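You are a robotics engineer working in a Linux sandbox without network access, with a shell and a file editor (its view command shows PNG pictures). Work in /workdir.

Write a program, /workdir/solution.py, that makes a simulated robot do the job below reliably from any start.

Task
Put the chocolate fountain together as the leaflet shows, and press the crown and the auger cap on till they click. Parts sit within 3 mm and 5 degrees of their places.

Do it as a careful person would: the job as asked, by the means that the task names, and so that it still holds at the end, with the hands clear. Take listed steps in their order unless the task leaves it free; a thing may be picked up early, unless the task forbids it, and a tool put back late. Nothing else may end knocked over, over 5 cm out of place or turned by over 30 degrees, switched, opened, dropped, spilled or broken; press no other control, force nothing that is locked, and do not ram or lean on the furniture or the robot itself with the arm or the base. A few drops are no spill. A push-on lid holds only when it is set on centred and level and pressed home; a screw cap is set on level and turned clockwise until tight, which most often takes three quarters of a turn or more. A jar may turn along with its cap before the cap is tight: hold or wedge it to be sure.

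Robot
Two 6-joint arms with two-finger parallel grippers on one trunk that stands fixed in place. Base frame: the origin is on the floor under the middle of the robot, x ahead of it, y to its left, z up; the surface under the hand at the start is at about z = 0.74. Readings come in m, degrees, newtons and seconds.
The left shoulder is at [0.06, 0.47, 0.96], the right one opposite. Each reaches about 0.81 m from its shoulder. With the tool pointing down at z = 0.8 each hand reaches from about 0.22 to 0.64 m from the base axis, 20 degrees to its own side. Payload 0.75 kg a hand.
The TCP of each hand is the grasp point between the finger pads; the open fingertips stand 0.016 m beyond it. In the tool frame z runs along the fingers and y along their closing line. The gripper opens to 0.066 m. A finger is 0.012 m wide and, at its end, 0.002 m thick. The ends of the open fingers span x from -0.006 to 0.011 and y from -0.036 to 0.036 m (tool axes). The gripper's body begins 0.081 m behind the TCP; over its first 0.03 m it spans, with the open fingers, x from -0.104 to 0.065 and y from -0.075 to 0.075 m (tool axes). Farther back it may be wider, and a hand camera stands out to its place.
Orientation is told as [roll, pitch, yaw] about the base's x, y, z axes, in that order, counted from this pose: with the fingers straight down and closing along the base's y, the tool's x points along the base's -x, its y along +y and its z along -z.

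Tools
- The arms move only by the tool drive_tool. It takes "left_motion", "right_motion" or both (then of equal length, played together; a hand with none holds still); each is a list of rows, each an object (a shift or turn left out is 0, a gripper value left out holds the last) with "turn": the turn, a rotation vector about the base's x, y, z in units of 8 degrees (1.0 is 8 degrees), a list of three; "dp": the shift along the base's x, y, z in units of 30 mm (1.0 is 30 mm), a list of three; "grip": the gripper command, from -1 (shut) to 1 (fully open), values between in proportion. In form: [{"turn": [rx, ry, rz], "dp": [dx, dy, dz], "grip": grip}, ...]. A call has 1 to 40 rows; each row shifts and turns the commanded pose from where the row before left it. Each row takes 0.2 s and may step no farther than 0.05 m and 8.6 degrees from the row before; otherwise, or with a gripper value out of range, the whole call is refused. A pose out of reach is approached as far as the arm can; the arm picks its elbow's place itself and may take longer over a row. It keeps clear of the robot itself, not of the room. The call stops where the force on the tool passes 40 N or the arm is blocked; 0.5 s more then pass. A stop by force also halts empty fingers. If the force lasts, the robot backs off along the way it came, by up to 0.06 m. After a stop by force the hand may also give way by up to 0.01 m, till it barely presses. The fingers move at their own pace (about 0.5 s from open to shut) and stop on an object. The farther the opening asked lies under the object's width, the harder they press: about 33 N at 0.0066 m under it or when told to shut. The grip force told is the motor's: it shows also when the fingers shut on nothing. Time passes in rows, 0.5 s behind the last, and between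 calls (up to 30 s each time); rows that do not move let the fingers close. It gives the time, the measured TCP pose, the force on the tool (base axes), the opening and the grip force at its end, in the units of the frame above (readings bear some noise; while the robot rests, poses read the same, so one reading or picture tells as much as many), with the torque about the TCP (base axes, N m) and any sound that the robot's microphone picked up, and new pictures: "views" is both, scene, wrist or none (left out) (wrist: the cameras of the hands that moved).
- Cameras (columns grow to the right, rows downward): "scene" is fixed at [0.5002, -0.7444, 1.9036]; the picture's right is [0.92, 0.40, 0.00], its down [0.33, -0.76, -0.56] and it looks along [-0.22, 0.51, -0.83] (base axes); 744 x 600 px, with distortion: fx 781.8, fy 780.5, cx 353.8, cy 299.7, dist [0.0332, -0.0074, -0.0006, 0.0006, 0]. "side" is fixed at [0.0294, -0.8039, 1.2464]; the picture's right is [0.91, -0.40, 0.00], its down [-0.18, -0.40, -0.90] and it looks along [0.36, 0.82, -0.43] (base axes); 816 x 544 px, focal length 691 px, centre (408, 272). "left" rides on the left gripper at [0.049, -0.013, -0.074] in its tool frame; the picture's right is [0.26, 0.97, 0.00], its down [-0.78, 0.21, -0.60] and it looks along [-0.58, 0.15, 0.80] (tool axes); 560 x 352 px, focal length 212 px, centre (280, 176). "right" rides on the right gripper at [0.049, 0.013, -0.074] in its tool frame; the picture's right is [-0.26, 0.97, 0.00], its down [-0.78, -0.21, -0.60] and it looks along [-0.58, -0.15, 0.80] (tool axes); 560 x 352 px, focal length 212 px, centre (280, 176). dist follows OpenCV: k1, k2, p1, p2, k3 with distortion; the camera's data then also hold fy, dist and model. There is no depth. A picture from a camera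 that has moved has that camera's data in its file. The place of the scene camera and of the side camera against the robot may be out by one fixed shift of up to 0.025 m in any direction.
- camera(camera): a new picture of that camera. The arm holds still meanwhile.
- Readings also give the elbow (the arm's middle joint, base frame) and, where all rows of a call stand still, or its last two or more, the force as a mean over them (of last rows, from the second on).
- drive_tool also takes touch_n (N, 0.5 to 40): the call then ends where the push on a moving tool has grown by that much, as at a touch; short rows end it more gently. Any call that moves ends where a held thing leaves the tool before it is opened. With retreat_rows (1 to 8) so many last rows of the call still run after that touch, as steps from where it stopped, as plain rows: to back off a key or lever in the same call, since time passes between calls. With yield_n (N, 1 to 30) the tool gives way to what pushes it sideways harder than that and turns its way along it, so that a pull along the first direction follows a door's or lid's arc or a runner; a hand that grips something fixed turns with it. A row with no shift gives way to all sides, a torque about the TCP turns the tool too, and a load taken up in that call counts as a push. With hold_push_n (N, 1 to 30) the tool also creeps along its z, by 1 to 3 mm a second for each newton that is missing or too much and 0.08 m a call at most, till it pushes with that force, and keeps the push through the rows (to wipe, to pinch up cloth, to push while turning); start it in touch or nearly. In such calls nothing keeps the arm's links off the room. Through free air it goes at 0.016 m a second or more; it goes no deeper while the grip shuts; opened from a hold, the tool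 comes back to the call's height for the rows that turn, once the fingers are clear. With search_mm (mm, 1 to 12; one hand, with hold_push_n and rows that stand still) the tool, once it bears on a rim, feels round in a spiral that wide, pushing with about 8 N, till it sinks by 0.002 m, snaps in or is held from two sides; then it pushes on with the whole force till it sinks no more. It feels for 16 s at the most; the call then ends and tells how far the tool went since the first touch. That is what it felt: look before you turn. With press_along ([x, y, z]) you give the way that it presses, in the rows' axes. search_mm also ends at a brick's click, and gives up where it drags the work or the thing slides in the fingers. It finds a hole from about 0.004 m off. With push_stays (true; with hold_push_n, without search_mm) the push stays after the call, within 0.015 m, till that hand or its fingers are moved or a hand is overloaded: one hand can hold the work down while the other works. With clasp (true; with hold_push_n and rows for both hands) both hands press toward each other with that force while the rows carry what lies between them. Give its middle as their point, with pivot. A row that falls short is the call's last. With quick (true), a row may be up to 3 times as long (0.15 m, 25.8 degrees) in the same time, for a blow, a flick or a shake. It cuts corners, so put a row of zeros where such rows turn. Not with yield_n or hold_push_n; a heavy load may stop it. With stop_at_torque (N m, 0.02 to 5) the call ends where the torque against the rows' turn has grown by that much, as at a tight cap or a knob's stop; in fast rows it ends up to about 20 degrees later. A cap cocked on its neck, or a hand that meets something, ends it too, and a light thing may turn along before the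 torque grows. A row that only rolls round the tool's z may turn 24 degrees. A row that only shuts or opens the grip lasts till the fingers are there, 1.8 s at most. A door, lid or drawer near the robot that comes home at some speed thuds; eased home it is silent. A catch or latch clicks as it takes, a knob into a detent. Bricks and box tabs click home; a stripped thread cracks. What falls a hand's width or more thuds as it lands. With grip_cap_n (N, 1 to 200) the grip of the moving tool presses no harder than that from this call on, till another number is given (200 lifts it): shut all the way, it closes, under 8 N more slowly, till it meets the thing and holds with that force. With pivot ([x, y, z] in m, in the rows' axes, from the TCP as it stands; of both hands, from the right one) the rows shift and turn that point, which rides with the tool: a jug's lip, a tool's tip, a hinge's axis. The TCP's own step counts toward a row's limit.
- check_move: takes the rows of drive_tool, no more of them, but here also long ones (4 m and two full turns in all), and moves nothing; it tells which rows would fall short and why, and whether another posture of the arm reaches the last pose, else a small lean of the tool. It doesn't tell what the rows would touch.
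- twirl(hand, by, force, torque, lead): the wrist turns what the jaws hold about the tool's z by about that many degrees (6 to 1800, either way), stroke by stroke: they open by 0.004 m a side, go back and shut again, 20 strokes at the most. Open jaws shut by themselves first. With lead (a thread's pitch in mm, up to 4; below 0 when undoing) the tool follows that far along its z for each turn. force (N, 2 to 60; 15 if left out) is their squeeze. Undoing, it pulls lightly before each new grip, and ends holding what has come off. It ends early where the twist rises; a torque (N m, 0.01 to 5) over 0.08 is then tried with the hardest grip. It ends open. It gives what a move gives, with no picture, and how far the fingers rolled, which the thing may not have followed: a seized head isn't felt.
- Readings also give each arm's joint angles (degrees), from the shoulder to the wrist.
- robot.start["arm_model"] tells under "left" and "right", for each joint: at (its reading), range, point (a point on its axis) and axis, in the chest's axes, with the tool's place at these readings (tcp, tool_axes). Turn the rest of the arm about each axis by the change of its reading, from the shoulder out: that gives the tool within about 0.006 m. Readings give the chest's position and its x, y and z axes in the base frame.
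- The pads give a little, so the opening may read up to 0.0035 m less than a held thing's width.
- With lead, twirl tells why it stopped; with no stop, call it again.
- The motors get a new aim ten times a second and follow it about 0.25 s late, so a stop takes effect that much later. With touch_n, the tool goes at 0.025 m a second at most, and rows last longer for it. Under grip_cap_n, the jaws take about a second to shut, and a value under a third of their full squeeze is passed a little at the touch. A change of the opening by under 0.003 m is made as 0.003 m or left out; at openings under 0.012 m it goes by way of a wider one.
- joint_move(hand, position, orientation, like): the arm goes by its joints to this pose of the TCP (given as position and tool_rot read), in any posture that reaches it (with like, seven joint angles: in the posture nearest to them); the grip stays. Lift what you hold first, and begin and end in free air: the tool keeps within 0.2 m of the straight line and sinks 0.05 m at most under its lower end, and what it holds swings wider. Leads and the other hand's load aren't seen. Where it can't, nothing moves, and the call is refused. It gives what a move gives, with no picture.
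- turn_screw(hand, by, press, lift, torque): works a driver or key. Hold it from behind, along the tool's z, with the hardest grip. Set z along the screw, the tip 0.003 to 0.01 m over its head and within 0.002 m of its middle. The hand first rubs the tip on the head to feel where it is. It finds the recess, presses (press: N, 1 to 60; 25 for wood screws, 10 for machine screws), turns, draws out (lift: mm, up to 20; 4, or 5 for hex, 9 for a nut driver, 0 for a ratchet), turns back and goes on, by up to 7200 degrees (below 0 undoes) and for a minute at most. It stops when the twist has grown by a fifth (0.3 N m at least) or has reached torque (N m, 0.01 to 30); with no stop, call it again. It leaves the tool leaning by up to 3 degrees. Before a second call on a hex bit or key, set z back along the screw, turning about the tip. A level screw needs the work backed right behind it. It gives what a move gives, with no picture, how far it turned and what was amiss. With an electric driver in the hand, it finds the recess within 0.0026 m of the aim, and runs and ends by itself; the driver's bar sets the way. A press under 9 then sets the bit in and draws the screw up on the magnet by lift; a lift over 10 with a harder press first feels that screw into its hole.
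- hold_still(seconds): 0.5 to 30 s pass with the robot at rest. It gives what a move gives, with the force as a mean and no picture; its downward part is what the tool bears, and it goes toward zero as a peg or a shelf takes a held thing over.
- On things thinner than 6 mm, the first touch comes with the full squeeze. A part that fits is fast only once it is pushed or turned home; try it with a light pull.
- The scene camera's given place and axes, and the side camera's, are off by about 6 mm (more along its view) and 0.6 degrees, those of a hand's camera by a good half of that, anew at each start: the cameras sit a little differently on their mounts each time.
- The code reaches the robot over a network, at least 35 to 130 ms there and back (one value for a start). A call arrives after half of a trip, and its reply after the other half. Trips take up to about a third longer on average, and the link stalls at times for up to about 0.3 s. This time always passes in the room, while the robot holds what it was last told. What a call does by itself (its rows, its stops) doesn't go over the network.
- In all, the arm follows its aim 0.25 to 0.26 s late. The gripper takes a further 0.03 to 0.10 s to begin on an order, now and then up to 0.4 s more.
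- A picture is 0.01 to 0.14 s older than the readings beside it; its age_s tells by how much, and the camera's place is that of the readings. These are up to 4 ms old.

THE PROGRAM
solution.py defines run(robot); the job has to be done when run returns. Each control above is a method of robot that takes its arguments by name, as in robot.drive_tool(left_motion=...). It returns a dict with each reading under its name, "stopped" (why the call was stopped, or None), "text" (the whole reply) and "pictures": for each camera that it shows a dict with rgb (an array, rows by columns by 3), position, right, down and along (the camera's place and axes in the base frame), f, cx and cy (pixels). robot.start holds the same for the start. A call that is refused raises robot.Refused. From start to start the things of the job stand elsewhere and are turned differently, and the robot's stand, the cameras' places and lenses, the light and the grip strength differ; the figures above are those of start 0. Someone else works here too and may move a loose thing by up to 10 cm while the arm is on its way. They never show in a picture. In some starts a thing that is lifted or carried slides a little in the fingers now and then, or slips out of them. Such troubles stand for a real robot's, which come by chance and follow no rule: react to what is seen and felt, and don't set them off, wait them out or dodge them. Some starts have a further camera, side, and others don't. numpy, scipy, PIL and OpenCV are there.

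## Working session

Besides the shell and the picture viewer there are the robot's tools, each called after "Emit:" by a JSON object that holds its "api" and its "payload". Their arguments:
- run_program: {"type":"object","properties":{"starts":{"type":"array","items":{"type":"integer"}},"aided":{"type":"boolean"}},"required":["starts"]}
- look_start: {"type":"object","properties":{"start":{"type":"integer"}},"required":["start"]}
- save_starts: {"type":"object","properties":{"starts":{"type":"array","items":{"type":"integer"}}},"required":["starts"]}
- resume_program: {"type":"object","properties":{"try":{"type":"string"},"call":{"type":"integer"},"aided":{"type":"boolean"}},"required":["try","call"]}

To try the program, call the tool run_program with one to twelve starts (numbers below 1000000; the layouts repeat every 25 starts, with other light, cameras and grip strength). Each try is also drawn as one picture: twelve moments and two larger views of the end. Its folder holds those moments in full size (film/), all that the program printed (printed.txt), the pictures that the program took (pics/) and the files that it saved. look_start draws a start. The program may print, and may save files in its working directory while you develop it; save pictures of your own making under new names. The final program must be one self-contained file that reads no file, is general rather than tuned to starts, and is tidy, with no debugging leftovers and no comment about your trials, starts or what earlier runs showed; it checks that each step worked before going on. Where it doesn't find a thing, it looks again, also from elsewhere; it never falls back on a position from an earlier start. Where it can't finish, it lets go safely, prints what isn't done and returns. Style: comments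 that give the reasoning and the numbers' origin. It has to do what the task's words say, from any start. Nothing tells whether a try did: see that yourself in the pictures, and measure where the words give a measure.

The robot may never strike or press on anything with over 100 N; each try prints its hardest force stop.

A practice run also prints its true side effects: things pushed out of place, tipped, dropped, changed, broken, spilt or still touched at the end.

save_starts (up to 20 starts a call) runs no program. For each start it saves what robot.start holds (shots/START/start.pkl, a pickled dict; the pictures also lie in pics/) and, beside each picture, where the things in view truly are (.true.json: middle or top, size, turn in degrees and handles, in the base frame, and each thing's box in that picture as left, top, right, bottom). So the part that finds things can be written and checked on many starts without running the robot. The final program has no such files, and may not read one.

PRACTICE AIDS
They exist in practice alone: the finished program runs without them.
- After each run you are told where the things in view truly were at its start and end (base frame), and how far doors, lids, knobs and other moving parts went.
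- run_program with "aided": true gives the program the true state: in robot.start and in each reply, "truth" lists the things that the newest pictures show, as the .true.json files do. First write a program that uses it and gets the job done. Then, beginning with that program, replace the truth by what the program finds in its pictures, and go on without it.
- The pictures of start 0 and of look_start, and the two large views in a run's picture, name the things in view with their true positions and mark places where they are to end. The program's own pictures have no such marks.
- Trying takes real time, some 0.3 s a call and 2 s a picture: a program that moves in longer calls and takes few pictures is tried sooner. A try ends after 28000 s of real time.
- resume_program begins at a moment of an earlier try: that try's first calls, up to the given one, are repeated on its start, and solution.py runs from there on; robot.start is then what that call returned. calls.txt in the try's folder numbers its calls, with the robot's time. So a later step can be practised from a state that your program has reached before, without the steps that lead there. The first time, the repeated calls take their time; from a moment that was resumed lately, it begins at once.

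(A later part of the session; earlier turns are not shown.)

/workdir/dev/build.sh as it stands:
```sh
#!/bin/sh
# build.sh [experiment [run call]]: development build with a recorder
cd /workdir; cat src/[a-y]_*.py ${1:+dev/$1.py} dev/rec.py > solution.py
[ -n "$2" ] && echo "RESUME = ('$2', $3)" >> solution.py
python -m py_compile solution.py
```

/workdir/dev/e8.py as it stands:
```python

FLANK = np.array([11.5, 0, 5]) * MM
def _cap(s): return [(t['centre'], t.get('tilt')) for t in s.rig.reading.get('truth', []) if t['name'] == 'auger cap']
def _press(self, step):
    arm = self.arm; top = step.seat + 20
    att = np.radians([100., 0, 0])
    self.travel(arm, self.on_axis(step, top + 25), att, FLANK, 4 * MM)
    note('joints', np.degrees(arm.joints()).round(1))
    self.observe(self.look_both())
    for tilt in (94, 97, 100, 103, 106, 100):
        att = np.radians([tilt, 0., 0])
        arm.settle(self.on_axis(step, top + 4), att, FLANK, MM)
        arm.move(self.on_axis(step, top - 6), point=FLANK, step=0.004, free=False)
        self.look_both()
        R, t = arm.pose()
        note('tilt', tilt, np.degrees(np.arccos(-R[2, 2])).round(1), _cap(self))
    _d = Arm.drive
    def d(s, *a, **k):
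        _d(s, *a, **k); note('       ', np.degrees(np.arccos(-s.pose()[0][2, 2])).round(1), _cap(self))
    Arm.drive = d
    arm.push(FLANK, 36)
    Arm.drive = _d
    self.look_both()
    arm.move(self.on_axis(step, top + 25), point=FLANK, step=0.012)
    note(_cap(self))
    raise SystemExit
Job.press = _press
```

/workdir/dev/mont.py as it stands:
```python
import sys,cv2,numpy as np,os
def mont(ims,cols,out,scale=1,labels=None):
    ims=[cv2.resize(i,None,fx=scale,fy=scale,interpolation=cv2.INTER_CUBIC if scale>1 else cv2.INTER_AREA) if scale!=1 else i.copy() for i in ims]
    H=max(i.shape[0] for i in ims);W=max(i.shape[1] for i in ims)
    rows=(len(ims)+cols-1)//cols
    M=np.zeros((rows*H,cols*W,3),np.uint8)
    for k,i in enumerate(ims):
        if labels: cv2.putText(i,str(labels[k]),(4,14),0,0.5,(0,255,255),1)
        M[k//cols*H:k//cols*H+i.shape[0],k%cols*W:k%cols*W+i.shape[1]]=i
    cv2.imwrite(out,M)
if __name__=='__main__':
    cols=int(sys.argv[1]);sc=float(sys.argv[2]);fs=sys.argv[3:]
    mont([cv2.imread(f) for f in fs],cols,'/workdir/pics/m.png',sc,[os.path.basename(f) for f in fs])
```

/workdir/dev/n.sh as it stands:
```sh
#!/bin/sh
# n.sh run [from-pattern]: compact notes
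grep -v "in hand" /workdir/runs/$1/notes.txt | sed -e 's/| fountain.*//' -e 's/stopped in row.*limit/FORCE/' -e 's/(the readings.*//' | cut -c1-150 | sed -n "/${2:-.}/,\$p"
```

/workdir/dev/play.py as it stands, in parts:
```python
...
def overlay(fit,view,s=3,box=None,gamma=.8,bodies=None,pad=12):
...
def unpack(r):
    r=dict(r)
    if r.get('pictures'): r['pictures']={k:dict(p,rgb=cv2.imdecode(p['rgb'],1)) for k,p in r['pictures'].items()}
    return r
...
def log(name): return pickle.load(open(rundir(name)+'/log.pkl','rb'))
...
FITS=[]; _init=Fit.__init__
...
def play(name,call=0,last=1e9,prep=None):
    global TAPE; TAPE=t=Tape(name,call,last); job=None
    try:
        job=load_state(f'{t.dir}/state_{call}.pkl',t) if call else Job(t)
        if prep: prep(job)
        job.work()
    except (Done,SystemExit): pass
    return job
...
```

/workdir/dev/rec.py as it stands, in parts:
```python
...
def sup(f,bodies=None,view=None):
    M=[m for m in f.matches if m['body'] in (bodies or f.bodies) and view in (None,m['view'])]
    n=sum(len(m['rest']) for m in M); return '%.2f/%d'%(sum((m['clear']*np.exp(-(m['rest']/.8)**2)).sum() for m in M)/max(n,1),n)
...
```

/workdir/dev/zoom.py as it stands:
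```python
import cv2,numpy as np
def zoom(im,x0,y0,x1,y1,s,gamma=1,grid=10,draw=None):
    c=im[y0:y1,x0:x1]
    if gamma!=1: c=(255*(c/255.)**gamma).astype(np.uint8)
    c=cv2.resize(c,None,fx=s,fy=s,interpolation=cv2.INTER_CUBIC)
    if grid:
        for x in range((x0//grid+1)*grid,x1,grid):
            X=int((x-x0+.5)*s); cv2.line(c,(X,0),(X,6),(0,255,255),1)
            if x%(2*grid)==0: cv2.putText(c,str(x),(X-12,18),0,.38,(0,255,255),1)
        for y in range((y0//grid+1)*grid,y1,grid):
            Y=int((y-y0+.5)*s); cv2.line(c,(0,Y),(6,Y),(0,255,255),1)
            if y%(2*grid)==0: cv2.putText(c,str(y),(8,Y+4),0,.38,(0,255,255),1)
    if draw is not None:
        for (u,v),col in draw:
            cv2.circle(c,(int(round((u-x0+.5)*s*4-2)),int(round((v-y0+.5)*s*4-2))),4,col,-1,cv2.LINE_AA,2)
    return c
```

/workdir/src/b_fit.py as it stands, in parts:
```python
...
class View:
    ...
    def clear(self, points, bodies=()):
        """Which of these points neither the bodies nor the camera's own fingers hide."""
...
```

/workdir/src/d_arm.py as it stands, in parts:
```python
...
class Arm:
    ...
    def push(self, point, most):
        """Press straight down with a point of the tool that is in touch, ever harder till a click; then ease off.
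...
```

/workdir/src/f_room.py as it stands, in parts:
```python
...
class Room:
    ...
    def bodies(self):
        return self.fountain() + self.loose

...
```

```bash
cd /workdir && ls runs | tail -3; sh dev/n.sh 020_start1 | head -70
```

```text
018_start1
019_start1
020_start1
== [call 575] t=890 cap
-- press [call 575]
joints [ 45.2  18.4 116.8  -0.2 -55.1   0.2]
  see  
    settle z 277 x1 [0.4, 0.8, 1.0]
    down z 267 [0.4, 0.7, 10.3] F [1.5, 1.5, 9.2]
tilt 94 95.5 [([0.459, -0.06, 1.003], 2)]
    settle z 277 x3 [0.1, 0.3, 1.1]
    down z 267 [0.1, 0.5, 10.2] F [-1.0, -0.5, 9.7]
tilt 97 98.3 [([0.462, -0.06, 1.003], 8)]
    settle z 277 x3 [0.5, 0.8, 1.7]
    down z 267 [0.0, 0.0, 10.7] F [-0.5, 0.4, 10.9]
tilt 100 101.4 [([0.461, -0.061, 1.003], 8)]
    settle z 277 x5 [1.1, 0.9, 2.2]
    down z 267 [1.0, -0.3, 11.1] F [0.2, 1.4, 13.4]
tilt 103 104.8 [([0.461, -0.061, 1.003], 8)]
    settle z 277 x1 [-0.0, -0.8, 1.5]
    down z 267 [0.3, -1.7, 11.1] F [-3.4, -2.9, 14.1]
tilt 106 107.7 [([0.461, -0.061, 1.003], 8)]
    settle z 277 x1 [0.1, 0.7, 1.5]
    down z 267 [1.0, -0.2, 10.9] F [0.0, 0.8, 13.7]
tilt 100 101.4 [([0.462, -0.062, 1.003], 8)]
    push [-0.1, 0.5, -0.3] dq [-0.0, 0.1, 0.0, -0.3, -0.3, 0.0] F [0.0, 0.0, 17.0] 1
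        101.5 [([0.462, -0.062, 1.003], 8)]
    push [-0.2, 0.0, -0.6] dq [-0.0, 0.1, 0.1, -0.0, -0.3, -0.1] F [-4.0, -1.0, 20.0] 1
        101.5 [([0.462, -0.062, 1.002], 8)]
    push [-0.1, -0.1, -1.6] dq [-0.0, 0.2, 0.1, -0.0, -0.1, -0.1] F [-4.0, 1.0, 23.0] 1
        101.3 [([0.462, -0.062, 1.001], 8)]
    push [0.0, 0.0, -1.8] dq [-0.0, 0.2, 0.0, -0.1, -0.1, -0.1] F [-4.0, 1.0, 28.0] 1
        101.3 [([0.462, -0.062, 1.001], 8)]
    push [0.1, 0.1, -1.9] dq [-0.0, 0.2, 0.0, -0.1, -0.1, -0.1] F [-6.0, 0.0, 32.0] 1
        101.3 [([0.462, -0.062, 1.001], 8)]
    push [0.3, -0.0, -2.1] dq [0.1, 0.2, -0.0, 0.4, -0.0, -0.6] F [-9.0, 0.0, 36.0] 1
        101.2 [([0.462, -0.062, 1.001], 8)]
  !! drive_tool FORCE at 40 N 
  TROUBLE the right arm was stopped (FORCE at 40 N 
-- recover [call 621]
        50.3 [([0.462, -0.061, 1.002], 7)]
        101.3 [([0.459, -0.06, 1.001], 0)]
        101.4 [([0.459, -0.06, 1.001], 0)]
        101.4 [([0.459, -0.06, 1.001], 0)]
== [call 629] t=952 cap
-- press [call 629]
        98.5 [([0.459, -0.06, 1.001], 0)]
joints [ 45.   18.9 116.5  -0.6 -54.    0.3]
  see  
        94.1 [([0.46, -0.06, 1.002], 6)]
        93.9 [([0.46, -0.06, 1.002], 6)]
        93.8 [([0.459, -0.06, 1.001], 0)]
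    settle z 277 x3 [0.2, -0.3, -1.2]
        94.8 [([0.46, -0.059, 1.001], 10)]
    down z 267 [0.9, -0.7, 6.6] F [-3.0, -1.3, 8.1]
tilt 94 94.8 [([0.46, -0.059, 1.001], 10)]
        97.0 [([0.459, -0.06, 1.001], 0)]
        96.9 [([0.459, -0.06, 1.001], 0)]
    settle z 277 x2 [0.2, 0.5, -1.6]
        98.1 [([0.46, -0.06, 1.002], 6)]
    down z 267 [1.0, -0.4, 8.1] F [-0.4, -0.2, 8.3]
tilt 97 98.1 [([0.46, -0.06, 1.002], 7)]
        100.1 [([0.459, -0.06, 1.001], 0)]
    settle z 277 x1 [-0.3, 0.1, -0.3]
        100.9 [([0.461, -0.06, 1.001], 9)]
    down z 267 [0.5, -0.8, 7.5] F [-1.6, -1.4, 8.2]
tilt 100 100.9 [([0.461, -0.06, 1.001], 9)]
        102.9 [([0.459, -0.06, 1.001], 0)]
        103.1 [([0.459, -0.06, 1.001], 0)]
    settle z 277 x2 [-0.0, 0.1, 1.1]
        104.0 [([0.46, -0.059, 1.001], 9)]
    down z 267 [-0.6, -0.5, 7.8] F [0.3, -1.0, 8.2]
tilt 103 104.0 [([0.46, -0.059, 1.001], 9)]
```

```bash
cd /workdir && cat > /tmp/a.py <<'E'
import sys; sys.path.insert(0,'/workdir/dev')
from play import *
L=log('020_start1')
ims=[];lab=[]
for i,(n,k,r) in enumerate(L[:48]):
    if n=='camera' and k['camera']=='left':
        im=unpack(r)['pictures']['left']['rgb'][:,:,::-1]
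        ims.append(zoom(np.ascontiguousarray(im),200,40,380,200,3,.7,0,[])); lab.append(str(i))
mont(ims,3,'/workdir/pics/m.png',1,lab)
E
python /tmp/a.py
```

```text
(no output)
```

View /workdir/pics/m.png

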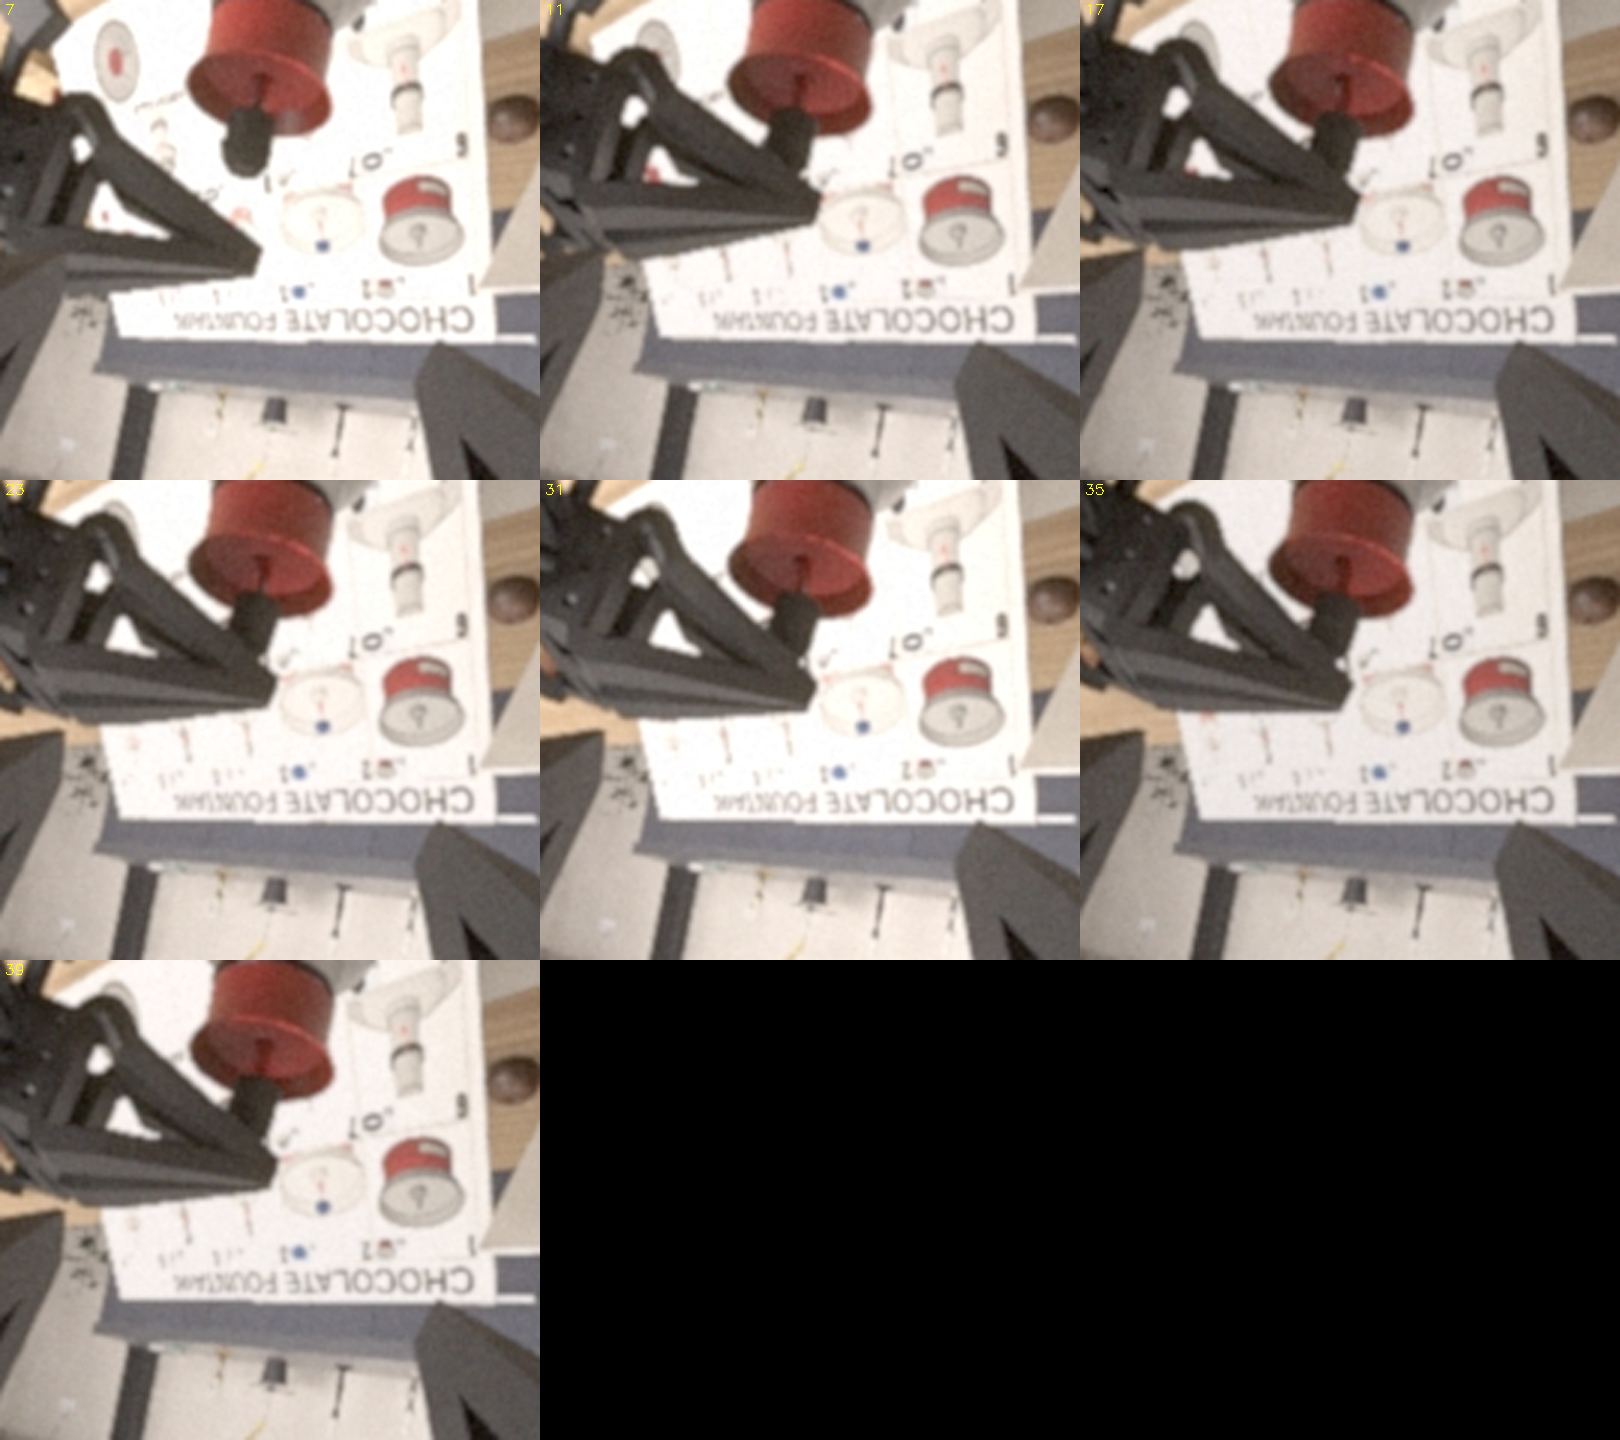

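```bash
cd /workdir && sed -i 's/np.radians(\[100., 0, 0\])/np.radians([78., 0, 0])/; s/(94, 97, 100, 103, 106, 100)/(66, 70, 74, 77, 80, 83, 86, 79)/' dev/e8.py && python - <<'E'
s=open('/workdir/dev/e8.py').read()
s=s.replace("    arm.push(FLANK, 36)\n","    try: arm.push(FLANK, 36)\n    except Trouble: pass\n")
open('/workdir/dev/e8.py','w').write(s)
E
sh dev/build.sh e8 019_start1 575
```

```text
(no output)
```

Emit:
{"api": "resume_program", "payload": {"try": "019_start1", "call": 575, "aided": true}}

```text
start 1: the program ran to its end; ended at 966 s after 73 calls; force stops 0; side effects: none; picture: runs/021_start1/film.png
truly, at the start (base frame, m): fountain base middle [0.459, -0.06, 0.791], turned -92.0 degrees; auger bearing middle [0.338, -0.167, 0.744], turned 102.0 degrees; fountain auger middle [0.5, 0.133, 0.829], turned -60.0 degrees; fountain tower middle [0.38, 0.084, 0.824], turned 166.0 degrees; large tier middle [0.495, -0.235, 0.755], turned -90.0 degrees; tier spacer middle [0.426, 0.183, 0.746], turned 27.0 degrees; medium tier middle [0.367, -0.309, 0.755], turned 68.0 degrees; tier spacer middle [0.338, -0.433, 0.746], turned -22.0 degrees; small tier middle [0.346, 0.279, 0.755], turned -115.0 degrees; fountain crown middle [0.506, -0.394, 0.751], turned -172.0 degrees; auger cap middle [0.329, 0.118, 0.75], turned -90.0 degrees; leaflet middle [0.669, -0.285, 0.873], turned -90.0 degrees
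truly, at the end (base frame, m): fountain base middle [0.459, -0.06, 0.791], turned -92.0 degrees; fountain auger middle [0.46, -0.06, 0.915], turned -74.0 degrees; fountain tower middle [0.46, -0.06, 0.89], turned 169.0 degrees; large tier middle [0.46, -0.06, 0.861], turned -46.0 degrees; tier spacer middle [0.459, -0.059, 0.924], turned -17.0 degrees; medium tier middle [0.46, -0.06, 0.903], turned 86.0 degrees; tier spacer middle [0.46, -0.059, 0.882], turned 17.0 degrees; small tier middle [0.459, -0.06, 0.945], turned -129.0 degrees; fountain crown middle [0.46, -0.06, 0.975], turned -135.0 degrees; auger cap middle [0.46, -0.06, 1.002], turned -112.0 degrees; leaflet middle [0.669, -0.285, 0.873], turned -90.0 degrees; leaflet middle [0.676, 0.165, 0.873], turned 90.0 degrees
Traceback (most recent call last):
  File "solution.py", line 1773, in run
    r.first = RESUME[1]; load_state('/workdir/runs/%s/state_%d.pkl' % RESUME, r).work()
                         ~~~~~~~~~~~~~~~~~~~~~~~~~~~~~~~~~~~~~~~~~~~~~~~~~~~~~~~~~~~~^^
  File "solution.py", line 1687, in work
    self.advance()
    ~~~~~~~~~~~~^^
  File "solution.py", line 1800, in g
    r=f(s,*a,**k)
  File "solution.py", line 1671, in advance
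    self.press(step)
    ~~~~~~~~~~^^^^^^
  File "solution.py", line 1800, in g
    r=f(s,*a,**k)
  File "solution.py", line 1724, in _press
    raise SystemExit
SystemExit
```

```bash
cd /workdir && sh dev/n.sh 021_start1 | head -70
```

```text
== [call 575] t=890 cap
-- press [call 575]
joints [ 4.520e+01  9.800e+00  1.108e+02  3.000e-01 -1.840e+01 -1.000e-01]
  see  
    settle z 277 x13 [0.8, -0.4, -0.3]
    down z 267 [2.7, -0.1, 6.9] F [0.8, 0.7, 6.4]
tilt 66 66.8 [([0.461, -0.06, 1.003], 2)]
    settle z 277 x2 [0.1, 0.1, 0.1]
    down z 267 [1.6, 0.5, 7.0] F [1.3, 0.5, 6.5]
tilt 70 70.8 [([0.46, -0.06, 1.003], 5)]
    settle z 277 x3 [-0.4, 0.5, 1.2]
    down z 267 [2.1, 1.0, 6.9] F [1.6, 0.7, 7.6]
tilt 74 75.0 [([0.461, -0.06, 1.003], 4)]
    settle z 277 x3 [0.2, 0.1, 0.9]
    down z 267 [1.4, 1.1, 7.2] F [0.6, 2.4, 7.0]
tilt 77 78.0 [([0.46, -0.059, 1.003], 3)]
    settle z 277 x3 [-0.4, -0.1, -0.5]
    down z 267 [1.7, 0.7, 7.0] F [0.0, -0.2, 7.2]
tilt 80 81.0 [([0.461, -0.059, 1.003], 0)]
    settle z 277 x3 [-0.3, -0.3, -0.2]
    down z 267 [0.8, 0.6, 7.3] F [0.3, 1.1, 6.8]
tilt 83 83.8 [([0.461, -0.059, 1.003], 1)]
    settle z 277 x1 [-0.5, 0.3, -0.1]
    down z 267 [0.5, 1.2, 7.8] F [0.1, 1.6, 7.5]
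tilt 86 87.3 [([0.461, -0.059, 1.003], 1)]
    settle z 277 x5 [0.4, -0.6, 0.8]
    down z 267 [0.8, -0.2, 7.3] F [1.1, 2.2, 7.4]
tilt 79 79.7 [([0.461, -0.06, 1.003], 1)]
    push [-0.1, 0.2, -0.3] dq [0.0, 0.1, 0.2, -0.1, -0.6, 0.2] F [3.0, -1.0, 10.0] 1
        80.0 [([0.461, -0.06, 1.003], 1)]
    push [0.0, 0.2, -0.7] dq [-0.0, 0.2, 0.2, -0.3, -0.7, 0.6] F [-3.0, 1.0, 13.0] 1
        80.0 [([0.46, -0.059, 1.003], 1)]
  !! drive_tool None snap
    push [0.4, -0.5, -1.8] dq [0.1, 0.2, -0.1, 1.2, 0.3, -0.6] F [-5.0, -0.0, 17.0] 2
        79.3 [([0.461, -0.06, 1.002], 1)]
    push [0.2, -0.1, -1.2] dq [0.0, 0.2, 0.1, 0.4, -0.5, -0.2] F [4.0, 1.0, 7.0] 2
        79.9 [([0.461, -0.06, 1.002], 1)]
[([0.46, -0.06, 1.002], 0)]
```

```bash
cd /workdir && sh dev/build.sh && cat > /tmp/a.py <<'E'
import sys; sys.path.insert(0,'/workdir/dev')
from play import *
play('019_start1',529,552)
F=[f for f in FITS if isinstance(f,Calibration)][:3]
ims=[];lab=[]
for f in F:
    for v in f.views:
        b=[b for b in f.bodies if getattr(b,'name','')=='cap']
        ims.append(overlay(f,v,520,bodies=b,pad=28,gamma=.55)); lab.append(f'{f.call} {sup(f,b,v)}')
mont(ims,2,'/workdir/pics/m.png',1,lab)
E
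python /tmp/a.py; grep -A14 "call 529" runs/019_start1/notes.txt | cut -c1-200
```

```text
== [call 529] t=823 cap
  pick cap right 12.0 [35.0, 0.0, 0.0] room 40.0 at [330.8, 114.3, 740.0]
  hover moved [2.6, 1.8, -0.2] 0.84/48
    settle z 12 x1 [1.0, 0.2, -1.9]
  in hand [-0.4, -0.6, -0.3] turn [-0.3, -0.4, 0.1] 0.83/51 w 15.5
  in hand [0.1, -0.0, 0.0] turn [0.2, 0.3, -0.1] 0.83/51 w 15.5
  see  [1.3, -1.1, 279.5] [0.3, 0.0] true [-1.0, -3.0, 280.0] tilt 1 0.82/50 0.30/17 | fountain 0.75/254 0.60/216 inn [0.0, 0.0, -0.3] [0.3, -0.0, 0.7]
    settle z 269 x2 [-0.5, 1.3, -2.8]
  in hand [-0.0, -0.0, -0.0] turn [0.1, 0.1, -0.1] 0.80/50 w 15.5
  see  [-0.4, 1.2, 266.7] [0.1, 0.3] true [-3.0, -1.0, 267.0] tilt 1 0.80/50 0.31/18 | fountain 0.71/297 0.58/202 inn [0.2, -0.0, 0.4] [-0.1, 0.1, -0.2]
    settle z 268 x2 [-0.6, -0.1, 0.8]
    down z 257 [2.3, 1.3, 6.7] F [2.9, 2.9, 8.4]
  in hand [0.0, -0.0, -0.0] turn [-0.0, 0.0, 0.0] 0.81/50 w 15.5
  see  [1.8, 0.9, 263.3] [-0.7, -0.9] true [-1.0, -1.0, 264.0] tilt 2 0.81/50 0.37/18 | fountain 0.72/304 0.56/197 inn [-0.3, -0.2, -0.4] [-0.1, 0.0, 0.0]
    settle z 268 x2 [-0.3, -0.1, -1.0]
```

View /workdir/pics/m.png

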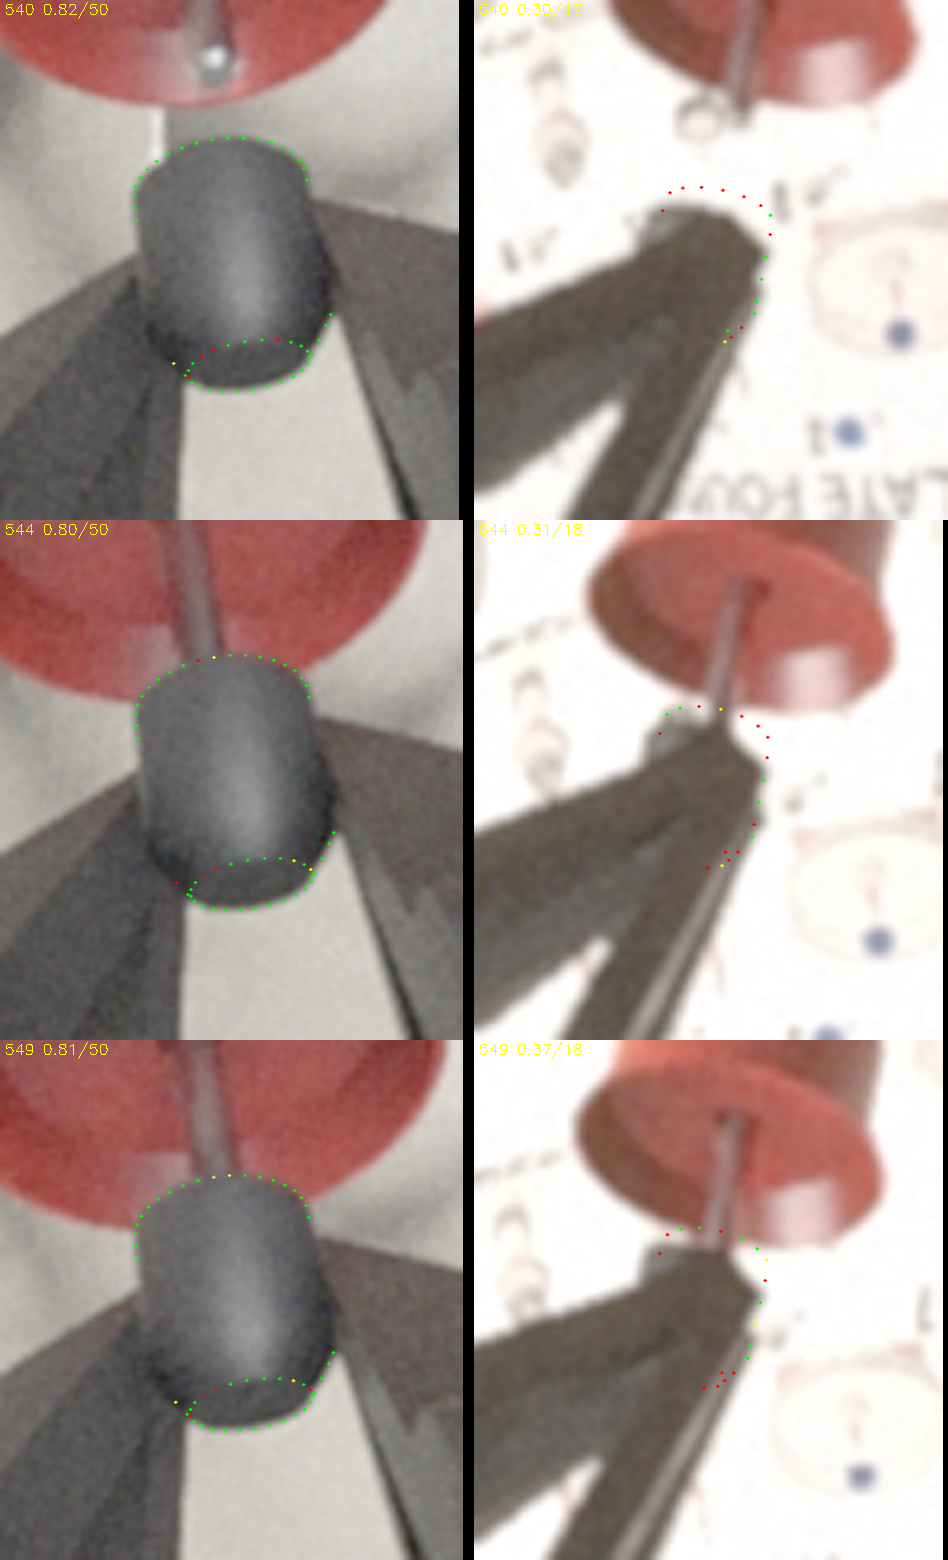

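```bash
cd /workdir && cat > /tmp/a.py <<'E'
import sys; sys.path.insert(0,'/workdir/dev')
from play import *
for run,a,b in (('018_start1',0,129),('019_start1',144,165),('019_start1',292,310),('019_start1',337,355),('019_start1',472,490),('019_start1',529,576)):
    FITS.clear()
    play(run,a,b)
    for f in FITS:
        if len(f.views)>2 or not hasattr(f.views[0],'arm'): continue
        print(f.call,type(f).__name__[:3],' | '.join(' '.join('%s %.1f'%(getattr(b,'name','?')[:4],f.farther[v,b]*100) for b in f.bodies[::-1][:3] if (v,b) in f.farther) for v in f.views))
E
python /tmp/a.py 2>&1 | awk '{print}' | cut -c1-150 | awk 'NR%1==0' | head -120
```

```text
Step 3: the left arm didn't get to where it was sent.
Step 3: the left arm didn't get to where it was sent.
Step 3: the left arm didn't get to where it was sent.
Step 3: the left arm didn't get to where it was sent.
Step 3: the left arm didn't get to where it was sent.
Traceback (most recent call last):
  File "/tmp/a.py", line 5, in <module>
    play(run,a,b)
    ~~~~^^^^^^^^^
  File "/workdir/dev/play.py", line 56, in play
    job.work()
    ~~~~~~~~^^
  File "solution.py", line 1693, in work
    self.park(arm)
    ~~~~~~~~~^^^^^
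  File "solution.py", line 1346, in park
    self.travel(arm, arm.around(*PARKED), LEVEL, opening=WIDEST)
    ~~~~~~~~~~~^^^^^^^^^^^^^^^^^^^^^^^^^^^^^^^^^^^^^^^^^^^^^^^^^
  File "solution.py", line 1342, in travel
    arm.follow(path, opening)
    ~~~~~~~~~~^^^^^^^^^^^^^^^
  File "solution.py", line 722, in follow
    raise Trouble(f"the {self.name} arm didn't get to where it was sent")
play.Trouble: the left arm didn't get to where it was sent
```

```bash
cd /workdir && sed -i "s/('018_start1',0,129),//; s/    play(run,a,b)/    try: play(run,a,b)\n    except Exception as e: print(e)/" /tmp/a.py; python /tmp/a.py 2>&1 | cut -c1-150 | head -120
```

```text
298 Fit spac 2.3
303 Fit spac 2.7
344 Fit medi 0.8
349 Fit medi 0.5
480 Fit crow 2.0
484 Fit crow 1.3
532 Fit cap 1.5
536 Fit cap 0.5
540 Fit cap 0.1
540 Cal cap -0.4 crow 0.6 smal -1.2 | cap -0.4 crow 1.0 smal 1.2
544 Fit cap -0.0
544 Cal cap -0.1 crow 0.7 smal -0.3 | cap -0.3 crow 0.5 smal 1.3
549 Fit cap -0.1
549 Cal cap -0.2 crow 1.3 smal -0.4 | cap -0.1 crow 0.6 smal 0.8
554 Fit cap -0.2
554 Cal cap -0.3 crow 0.7 smal -0.1 | cap -0.1 crow 0.6 smal 0.3
558 Fit cap -0.4
558 Cal cap -0.5 crow 0.4 smal -0.5 | cap -0.1 crow 0.9 smal -0.2
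563 Fit cap -0.3
563 Cal cap -0.4 crow 0.9 smal -0.7 | cap -0.1 crow 0.4 smal 0.5
568 Fit cap -0.3
568 Cal cap -0.3 crow 1.3 smal -0.5 | cap 0.0 crow 0.2 smal 0.4
575 Fit cap 3.3 | cap 2.3
575 Cal cap 3.4 crow 0.4 smal -0.6 | cap 2.2 crow 1.2 smal 0.2
```

```bash
cd /workdir && cat runs/018_start1/printed.txt | cut -c1-200 | head; cat > /tmp/a.py <<'E'
import pickle,numpy as np,sys
for run,first in (('018_start1',0),('019_start1',129)):
    L=pickle.load(open(f'runs/{run}/log.pkl','rb')); print(run); shown=0
    for i,(n,k,r) in enumerate(L):
        if n in('drive_tool','joint_move'):
            h=k.get('hand') or ('left' if 'left_motion' in k else 'right')
            q=r[h+'_joint angles']; odd=[l for l in r['text'].split('\n') if 'reach' in l or 'slow' in l or 'longer' in l]
            if (abs(q[5])<12 or odd or abs(q[4])>25) and shown<45:
                shown+=1
                print(i+first,n,h,len(k.get(h+'_motion',[])),r['time_s'],q,r[h+'_position'],[o[:150] for o in odd])
E
python /tmp/a.py | cut -c1-300
```

```text
Step 5: the spacer doesn't go on.
Step 6: the medium tier doesn't go on.
Step 6: the medium tier doesn't go on.
Step 7: the right arm was stopped: stopped in row 2 (right hand): the force on the tool passed its limit at 51 N (the readings are from after the stop); the commanded pose is now the measured one.
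Step 7: the robot refused a call: it found no way there; nothing moved.
Step 7: the robot refused a call: it found no way there; nothing moved.
Step 7: the robot refused a call: it found no way there; nothing moved.
Step 7: the robot refused a call: it found no way there; nothing moved.
018_start1
37 drive_tool right 25 59.2 [47.6, 15.1, 0.0, 136.2, 1.0, -3.5, -0.7] [0.32, -0.185, 0.8014] []
39 drive_tool right 9 61.8 [47.1, 25.3, 0.0, 130.3, 2.8, -8.2, 0.0] [0.3428, -0.1679, 0.7642] []
40 drive_tool right 6 63.6 [46.9, 25.1, 0.0, 130.6, 0.2, -8.1, 2.6] [0.3412, -0.1693, 0.7643] []
41 drive_tool right 4 65.3 [47.8, 25.2, 0.0, 130.6, 3.9, -8.1, -1.0] [0.3378, -0.1663, 0.7641] []
42 drive_tool right 4 66.7 [46.5, 17.8, 0.0, 130.7, -0.5, -0.1, 2.8] [0.342, -0.1726, 0.8013] []
65 drive_tool left 9 106.7 [36.0, 28.7, 0.0, 101.0, 1.0, 11.6, 1.1] [0.506, 0.1456, 0.8468] []
71 drive_tool right 24 121.5 [45.3, 6.7, 0.0, 127.9, 2.1, -7.1, 5.8] [0.3888, -0.1394, 0.9187] []
95 drive_tool right 20 162.9 [45.7, -2.8, 0.0, 120.4, 0.7, 10.1, 7.4] [0.3869, -0.1342, 1.0013] []
122 drive_tool left 7 197.0 [51.7, 34.5, 0.0, 78.8, 1.7, 11.5, -0.8] [0.4671, -0.0474, 0.9404] []
123 drive_tool left 2 198.0 [51.8, 35.6, 0.0, 80.0, 1.6, 9.5, -0.9] [0.4658, -0.047, 0.9251] []
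124 drive_tool left 3 199.3 [51.8, 37.1, 0.0, 80.5, 2.3, 7.6, -1.5] [0.4658, -0.0478, 0.9102] []
125 drive_tool left 3 200.6 [51.7, 38.3, 0.0, 81.1, 3.9, 5.1, -3.1] [0.4673, -0.0479, 0.8988] []
126 drive_tool left 4 202.1 [51.9, 38.4, 0.0, 81.3, -0.7, 4.6, 1.8] [0.4666, -0.0483, 0.8967] []
127 drive_tool left 4 203.7 [52.0, 29.8, 0.0, 91.7, -2.9, 2.6, 3.7] [0.4431, -0.0202, 0.9216] []
181 drive_tool right 3 287.3 [44.9, 12.7, 0.0, 100.0, 3.8, 10.9, 3.4] [0.4598, -0.0676, 1.0139] []
184 drive_tool right 7 289.8 [45.1, 12.0, 0.0, 100.7, 1.7, 10.2, 4.4] [0.458, -0.0686, 1.0171] []
185 drive_tool right 3 291.1 [45.1, 12.3, 0.0, 101.4, 2.4, 8.2, 4.1] [0.4589, -0.0683, 1.0147] []
188 drive_tool right 7 293.6 [45.2, 11.9, 0.0, 100.7, 2.5, 9.8, 3.4] [0.4579, -0.0676, 1.0188] []
189 drive_tool right 6 295.4 [45.1, 12.0, 0.0, 100.9, 1.4, 9.3, 4.5] [0.4594, -0.0685, 1.0176] []
190 drive_tool right 6 297.3 [45.0, 12.1, 0.0, 100.5, 2.5, 9.8, 3.6] [0.4595, -0.0681, 1.0177] []
191 drive_tool right 6 299.1 [45.1, 12.0, 0.0, 100.9, 2.3, 9.5, 3.6] [0.4583, -0.0684, 1.017] []
192 drive_tool right 3 300.4 [45.0, 12.3, 0.0, 101.9, 4.1, 7.2, 2.5] [0.4593, -0.0682, 1.0139] []
195 drive_tool right 6 302.6 [44.9, 11.7, 0.0, 103.2, 1.1, 5.1, 5.8] [0.4592, -0.0712, 1.0155] []
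196 drive_tool right 6 304.5 [45.1, 11.4, 0.0, 103.1, 1.0, 5.5, 6.5] [0.4578, -0.0707, 1.0181] []
197 drive_tool right 6 306.3 [45.2, 11.5, 0.0, 103.2, 1.1, 5.3, 6.3] [0.4573, -0.0696, 1.0167] []
198 drive_tool right 6 308.2 [44.9, 11.5, 0.0, 103.2, 5.3, 5.4, 2.5] [0.4579, -0.0712, 1.0166] []
199 drive_tool right 6 310.0 [45.1, 11.6, 0.0, 103.0, 1.2, 5.4, 6.5] [0.4579, -0.0703, 1.0166] []
200 drive_tool right 3 311.3 [45.0, 12.2, 0.0, 103.8, 1.3, 4.2, 6.2] [0.4585, -0.0707, 1.0088] []
201 drive_tool right 2 312.3 [45.0, 13.3, 0.0, 104.6, 2.4, 2.3, 5.1] [0.4593, -0.0706, 0.9974] []
202 drive_tool right 2 313.4 [44.9, 14.5, 0.0, 106.0, 3.0, -0.4, 4.7] [0.4596, -0.0717, 0.9835] []
203 drive_tool right 2 314.5 [44.9, 16.0, 0.0, 106.7, -4.0, -2.8, 11.6] [0.4601, -0.0702, 0.9704] []
204 drive_tool right 2 315.6 [45.0, 17.2, 0.0, 108.0, 4.6, -5.5, 2.5] [0.4601, -0.0724, 0.9566] []
205 drive_tool right 2 316.7 [45.0, 18.7, 0.0, 108.9, 4.3, -7.8, 3.5] [0.4598, -0.0729, 0.9421] []
206 drive_tool right 3 317.9 [45.0, 20.6, 0.0, 109.3, 2.5, -10.0, 5.1] [0.4605, -0.0721, 0.9279] []
215 drive_tool left 26 337.0 [49.7, 25.8, 0.0, 123.1, -87.8, 26.6, 124.1] [0.4055, 0.2009, 0.7928] []
217 drive_tool left 9 339.6 [46.9, 34.5, 0.0, 116.5, -95.4, 27.6, 132.0] [0.4403, 0.1988, 0.7609] []
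218 drive_tool left 6 341.5 [47.0, 34.3, 0.0, 116.7, -95.4, 27.1, 131.5] [0.4385, 0.1975, 0.7609] []
219 drive_tool left 4 343.2 [47.1, 34.2, 0.0, 116.7, -95.6, 27.0, 131.4] [0.4378, 0.1961, 0.7609] []
220 drive_tool left 4 344.6 [47.1, 28.0, 0.0, 117.3, -82.4, 26.7, 117.0] [0.4357, 0.1966, 0.7971] []
440 drive_tool right 3 664.0 [45.0, 13.0, 0.0, 99.0, 2.6, 11.9, 4.2] [0.4616, -0.0659, 1.0159] []
444 drive_tool right 3 667.8 [44.9, 12.8, 0.0, 99.8, 3.6, 10.3, 2.5] [0.4613, -0.0662, 1.0155] []
447 drive_tool right 7 670.3 [45.0, 11.9, 0.0, 100.8, 2.9, 10.0, 4.2] [0.4581, -0.0693, 1.018] []
448 drive_tool right 6 672.2 [45.1, 12.3, 0.0, 100.2, 2.6, 10.2, 4.5] [0.4594, -0.0671, 1.0182] []
449 drive_tool right 6 674.0 [44.9, 12.4, 0.0, 100.0, 4.1, 10.0, 2.7] [0.4609, -0.067, 1.0184] []
450 drive_tool right 6 675.8 [45.0, 12.0, 0.0, 100.5, 3.2, 10.0, 3.5] [0.4594, -0.0684, 1.0184] []
019_start1
130 drive_tool right 3 207.9 [45.8, -2.5, 0.0, 120.9, 0.1, 9.8, 7.7] [0.3859, -0.1346, 0.9967] []
134 drive_tool left 1 212.8 [52.0, 29.5, 0.0, 91.9, -3.5, 2.7, 4.7] [0.4426, -0.0192, 0.923] []
135 joint_move left 0 213.7 [52.0, 29.5, 0.0, 91.9, -2.1, 2.7, 3.3] [0.4426, -0.019, 0.9231] []
136 joint_move left 0 214.6 [52.0, 29.5, 0.0, 91.9, -2.1, 2.7, 3.3] [0.4425, -0.019, 0.9232] []
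137 joint_move left 0 215.5 [51.9, 27.6, 0.0, 93.8, 2.6, 3.3, -2.4] [0.437, -0.0122, 0.9283] []
138 joint_move left 0 216.3 [51.9, 25.8, 0.0, 95.8, 4.2, 3.4, -3.7] [0.4315, -0.0055, 0.9326] []
139 joint_move left 0 217.2 [51.9, 23.9, 0.0, 97.8, 5.5, 3.2, -5.0] [0.4259, 0.001, 0.9377] []
140 joint_move left 0 218.1 [51.8, 22.7, 0.0, 97.4, 3.3, 4.8, -3.0] [0.4269, 0.0026, 0.9488] []
141 joint_move left 0 219.0 [51.7, 21.7, 0.0, 96.5, 2.5, 6.8, -2.1] [0.4274, 0.0027, 0.9612] []
142 joint_move left 0 219.9 [51.7, 20.7, 0.0, 95.6, 1.5, 8.7, -1.2] [0.4275, 0.003, 0.9724] []
177 drive_tool right 19 276.9 [27.6, -5.4, 0.0, 123.2, 3.4, 10.6, 3.9] [0.4605, -0.2582, 1.0005] []
178 joint_move right 0 277.9 [27.5, -3.0, 0.0, 126.0, 5.7, 5.3, 1.7] [0.4604, -0.2591, 0.9757] []
179 joint_move right 0 278.8 [27.7, -0.2, 0.0, 128.2, 5.1, 0.3, 1.9] [0.4599, -0.2601, 0.952] []
180 joint_move right 0 279.7 [27.6, 3.2, 0.0, 129.9, 1.4, -4.9, 5.4] [0.4608, -0.2613, 0.9272] []
181 joint_move right 0 280.8 [27.5, 6.8, 0.0, 131.2, 1.5, -9.7, 5.6] [0.461, -0.2618, 0.904] []
195 drive_tool right 6 304.6 [49.1, -14.4, 0.0, 151.0, 6.1, -9.8, 0.9] [0.2911, -0.2086, 0.9276] []
196 joint_move right 0 305.6 [48.7, -20.0, 0.0, 148.9, 5.7, -2.0, 0.8] [0.289, -0.2101, 0.9534] []
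197 joint_move right 0 306.6 [48.9, -23.8, 0.0, 146.4, 5.0, 4.2, 1.4] [0.2865, -0.2086, 0.9772] []
198 joint_move right 0 307.5 [49.1, -26.8, 0.0, 143.2, 1.8, 10.7, 5.1] [0.2859, -0.2077, 1.0015] []
201 drive_tool left 10 323.5 [72.4, 49.5, 0.0, 75.0, -53.8, 18.8, 67.3] [0.3056, -0.1323, 0.8014] []
205 drive_tool left 3 326.7 [72.4, 49.6, 0.0, 74.9, -54.0, 18.7, 67.4] [0.306, -0.1326, 0.8007] []
206 drive_tool left 3 327.9 [72.6, 43.9, 0.0, 82.4, -60.4, 18.4, 74.7] [0.2993, -0.1119, 0.8193] []
242 drive_tool left 6 388.5 [67.2, 49.2, 0.0, 76.2, 0.9, 8.5, 0.7] [0.3137, -0.1332, 0.7985] []
294 drive_tool right 25 469.8 [6.6, -29.3, 0.0, 160.5, 2.1, 11.3, 5.4] [0.3106, -0.4399, 0.8945] []
295 joint_move right 0 470.8 [6.3, -23.1, 0.0, 163.2, 5.5, 2.3, 1.6] [0.31, -0.4415, 0.871] []
296 joint_move right 0 471.9 [6.0, -15.4, 0.0, 164.9, 2.0, -6.9, 5.1] [0.3103, -0.4446, 0.848] []
305 joint_move right 0 482.4 [6.6, -11.4, 0.0, 159.6, 8.0, -5.6, -0.2] [0.3369, -0.4407, 0.8522] []
306 joint_move right 0 483.4 [6.3, -18.2, 0.0, 158.1, 7.7, 2.5, -0.1] [0.3365, -0.4383, 0.8759] []
307 joint_move right 0 484.4 [6.8, -23.8, 0.0, 155.9, 0.3, 10.3, 8.1] [0.3359, -0.4371, 0.8991] []
340 joint_move right 0 539.4 [26.8, -19.3, 0.0, 151.8, 4.5, 5.3, 2.7] [0.338, -0.3279, 0.912] []
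341 joint_move right 0 540.3 [26.9, -13.8, 0.0, 153.9, 5.9, -2.2, 1.5] [0.3392, -0.3294, 0.8873] []
342 joint_move right 0 541.3 [26.7, -7.8, 0.0, 155.5, 3.0, -9.8, 4.3] [0.3404, -0.3309, 0.8641] []
350 drive_tool right 2 551.0 [26.8, -4.6, 0.0, 149.4, 5.5, -7.5, 2.8] [0.3676, -0.3174, 0.8718] []
351 joint_move right 0 552.0 [26.9, -9.5, 0.0, 147.9, 4.3, -0.7, 3.7] [0.3661, -0.3151, 0.894] []
352 joint_move right 0 552.9 [26.8, -14.0, 0.0, 145.9, 0.1, 5.6, 8.1] [0.3664, -0.3152, 0.9176] []
376 drive_tool left 27 596.2 [49.8, 25.9, 0.0, 123.2, -90.2, 28.4, 128.1] [0.4093, 0.2036, 0.7952] []
378 drive_tool left 9 598.8 [47.2, 33.9, 0.0, 117.1, -96.9, 27.8, 132.9] [0.4389, 0.1968, 0.7645] []
379 drive_tool left 6 600.7 [47.5, 33.9, 0.0, 117.2, -96.1, 27.9, 132.7] [0.4365, 0.1971, 0.7632] []
380 drive_tool left 3 602.2 [47.5, 33.9, 0.0, 117.3, -96.4, 27.9, 132.7] [0.436, 0.1973, 0.7628] []
381 drive_tool left 4 603.6 [47.5, 27.0, 0.0, 117.9, -84.0, 27.3, 118.6] [0.4354, 0.1955, 0.8038] []
408 drive_tool left 27 651.9 [32.3, -16.2, 0.0, 149.4, 4.2, 9.3, -2.7] [0.3239, 0.3003, 0.901] []
409 joint_move left 0 652.8 [32.2, -11.0, 0.0, 151.2, 5.8, 2.5, -4.1] [0.3253, 0.3018, 0.8765] []
410 joint_move left 0 653.8 [31.8, -5.4, 0.0, 152.8, 0.3, -4.6, 1.3] [0.3269, 0.3044, 0.8529] []
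411 joint_move left 0 654.8 [31.9, 0.9, 0.0, 153.4, 2.0, -11.2, -0.6] [0.3275, 0.3052, 0.8288] []
418 drive_tool left 1 662.3 [32.4, 3.2, 0.0, 147.8, 1.4, -8.3, 0.0] [0.3499, 0.2872, 0.8348] []
```

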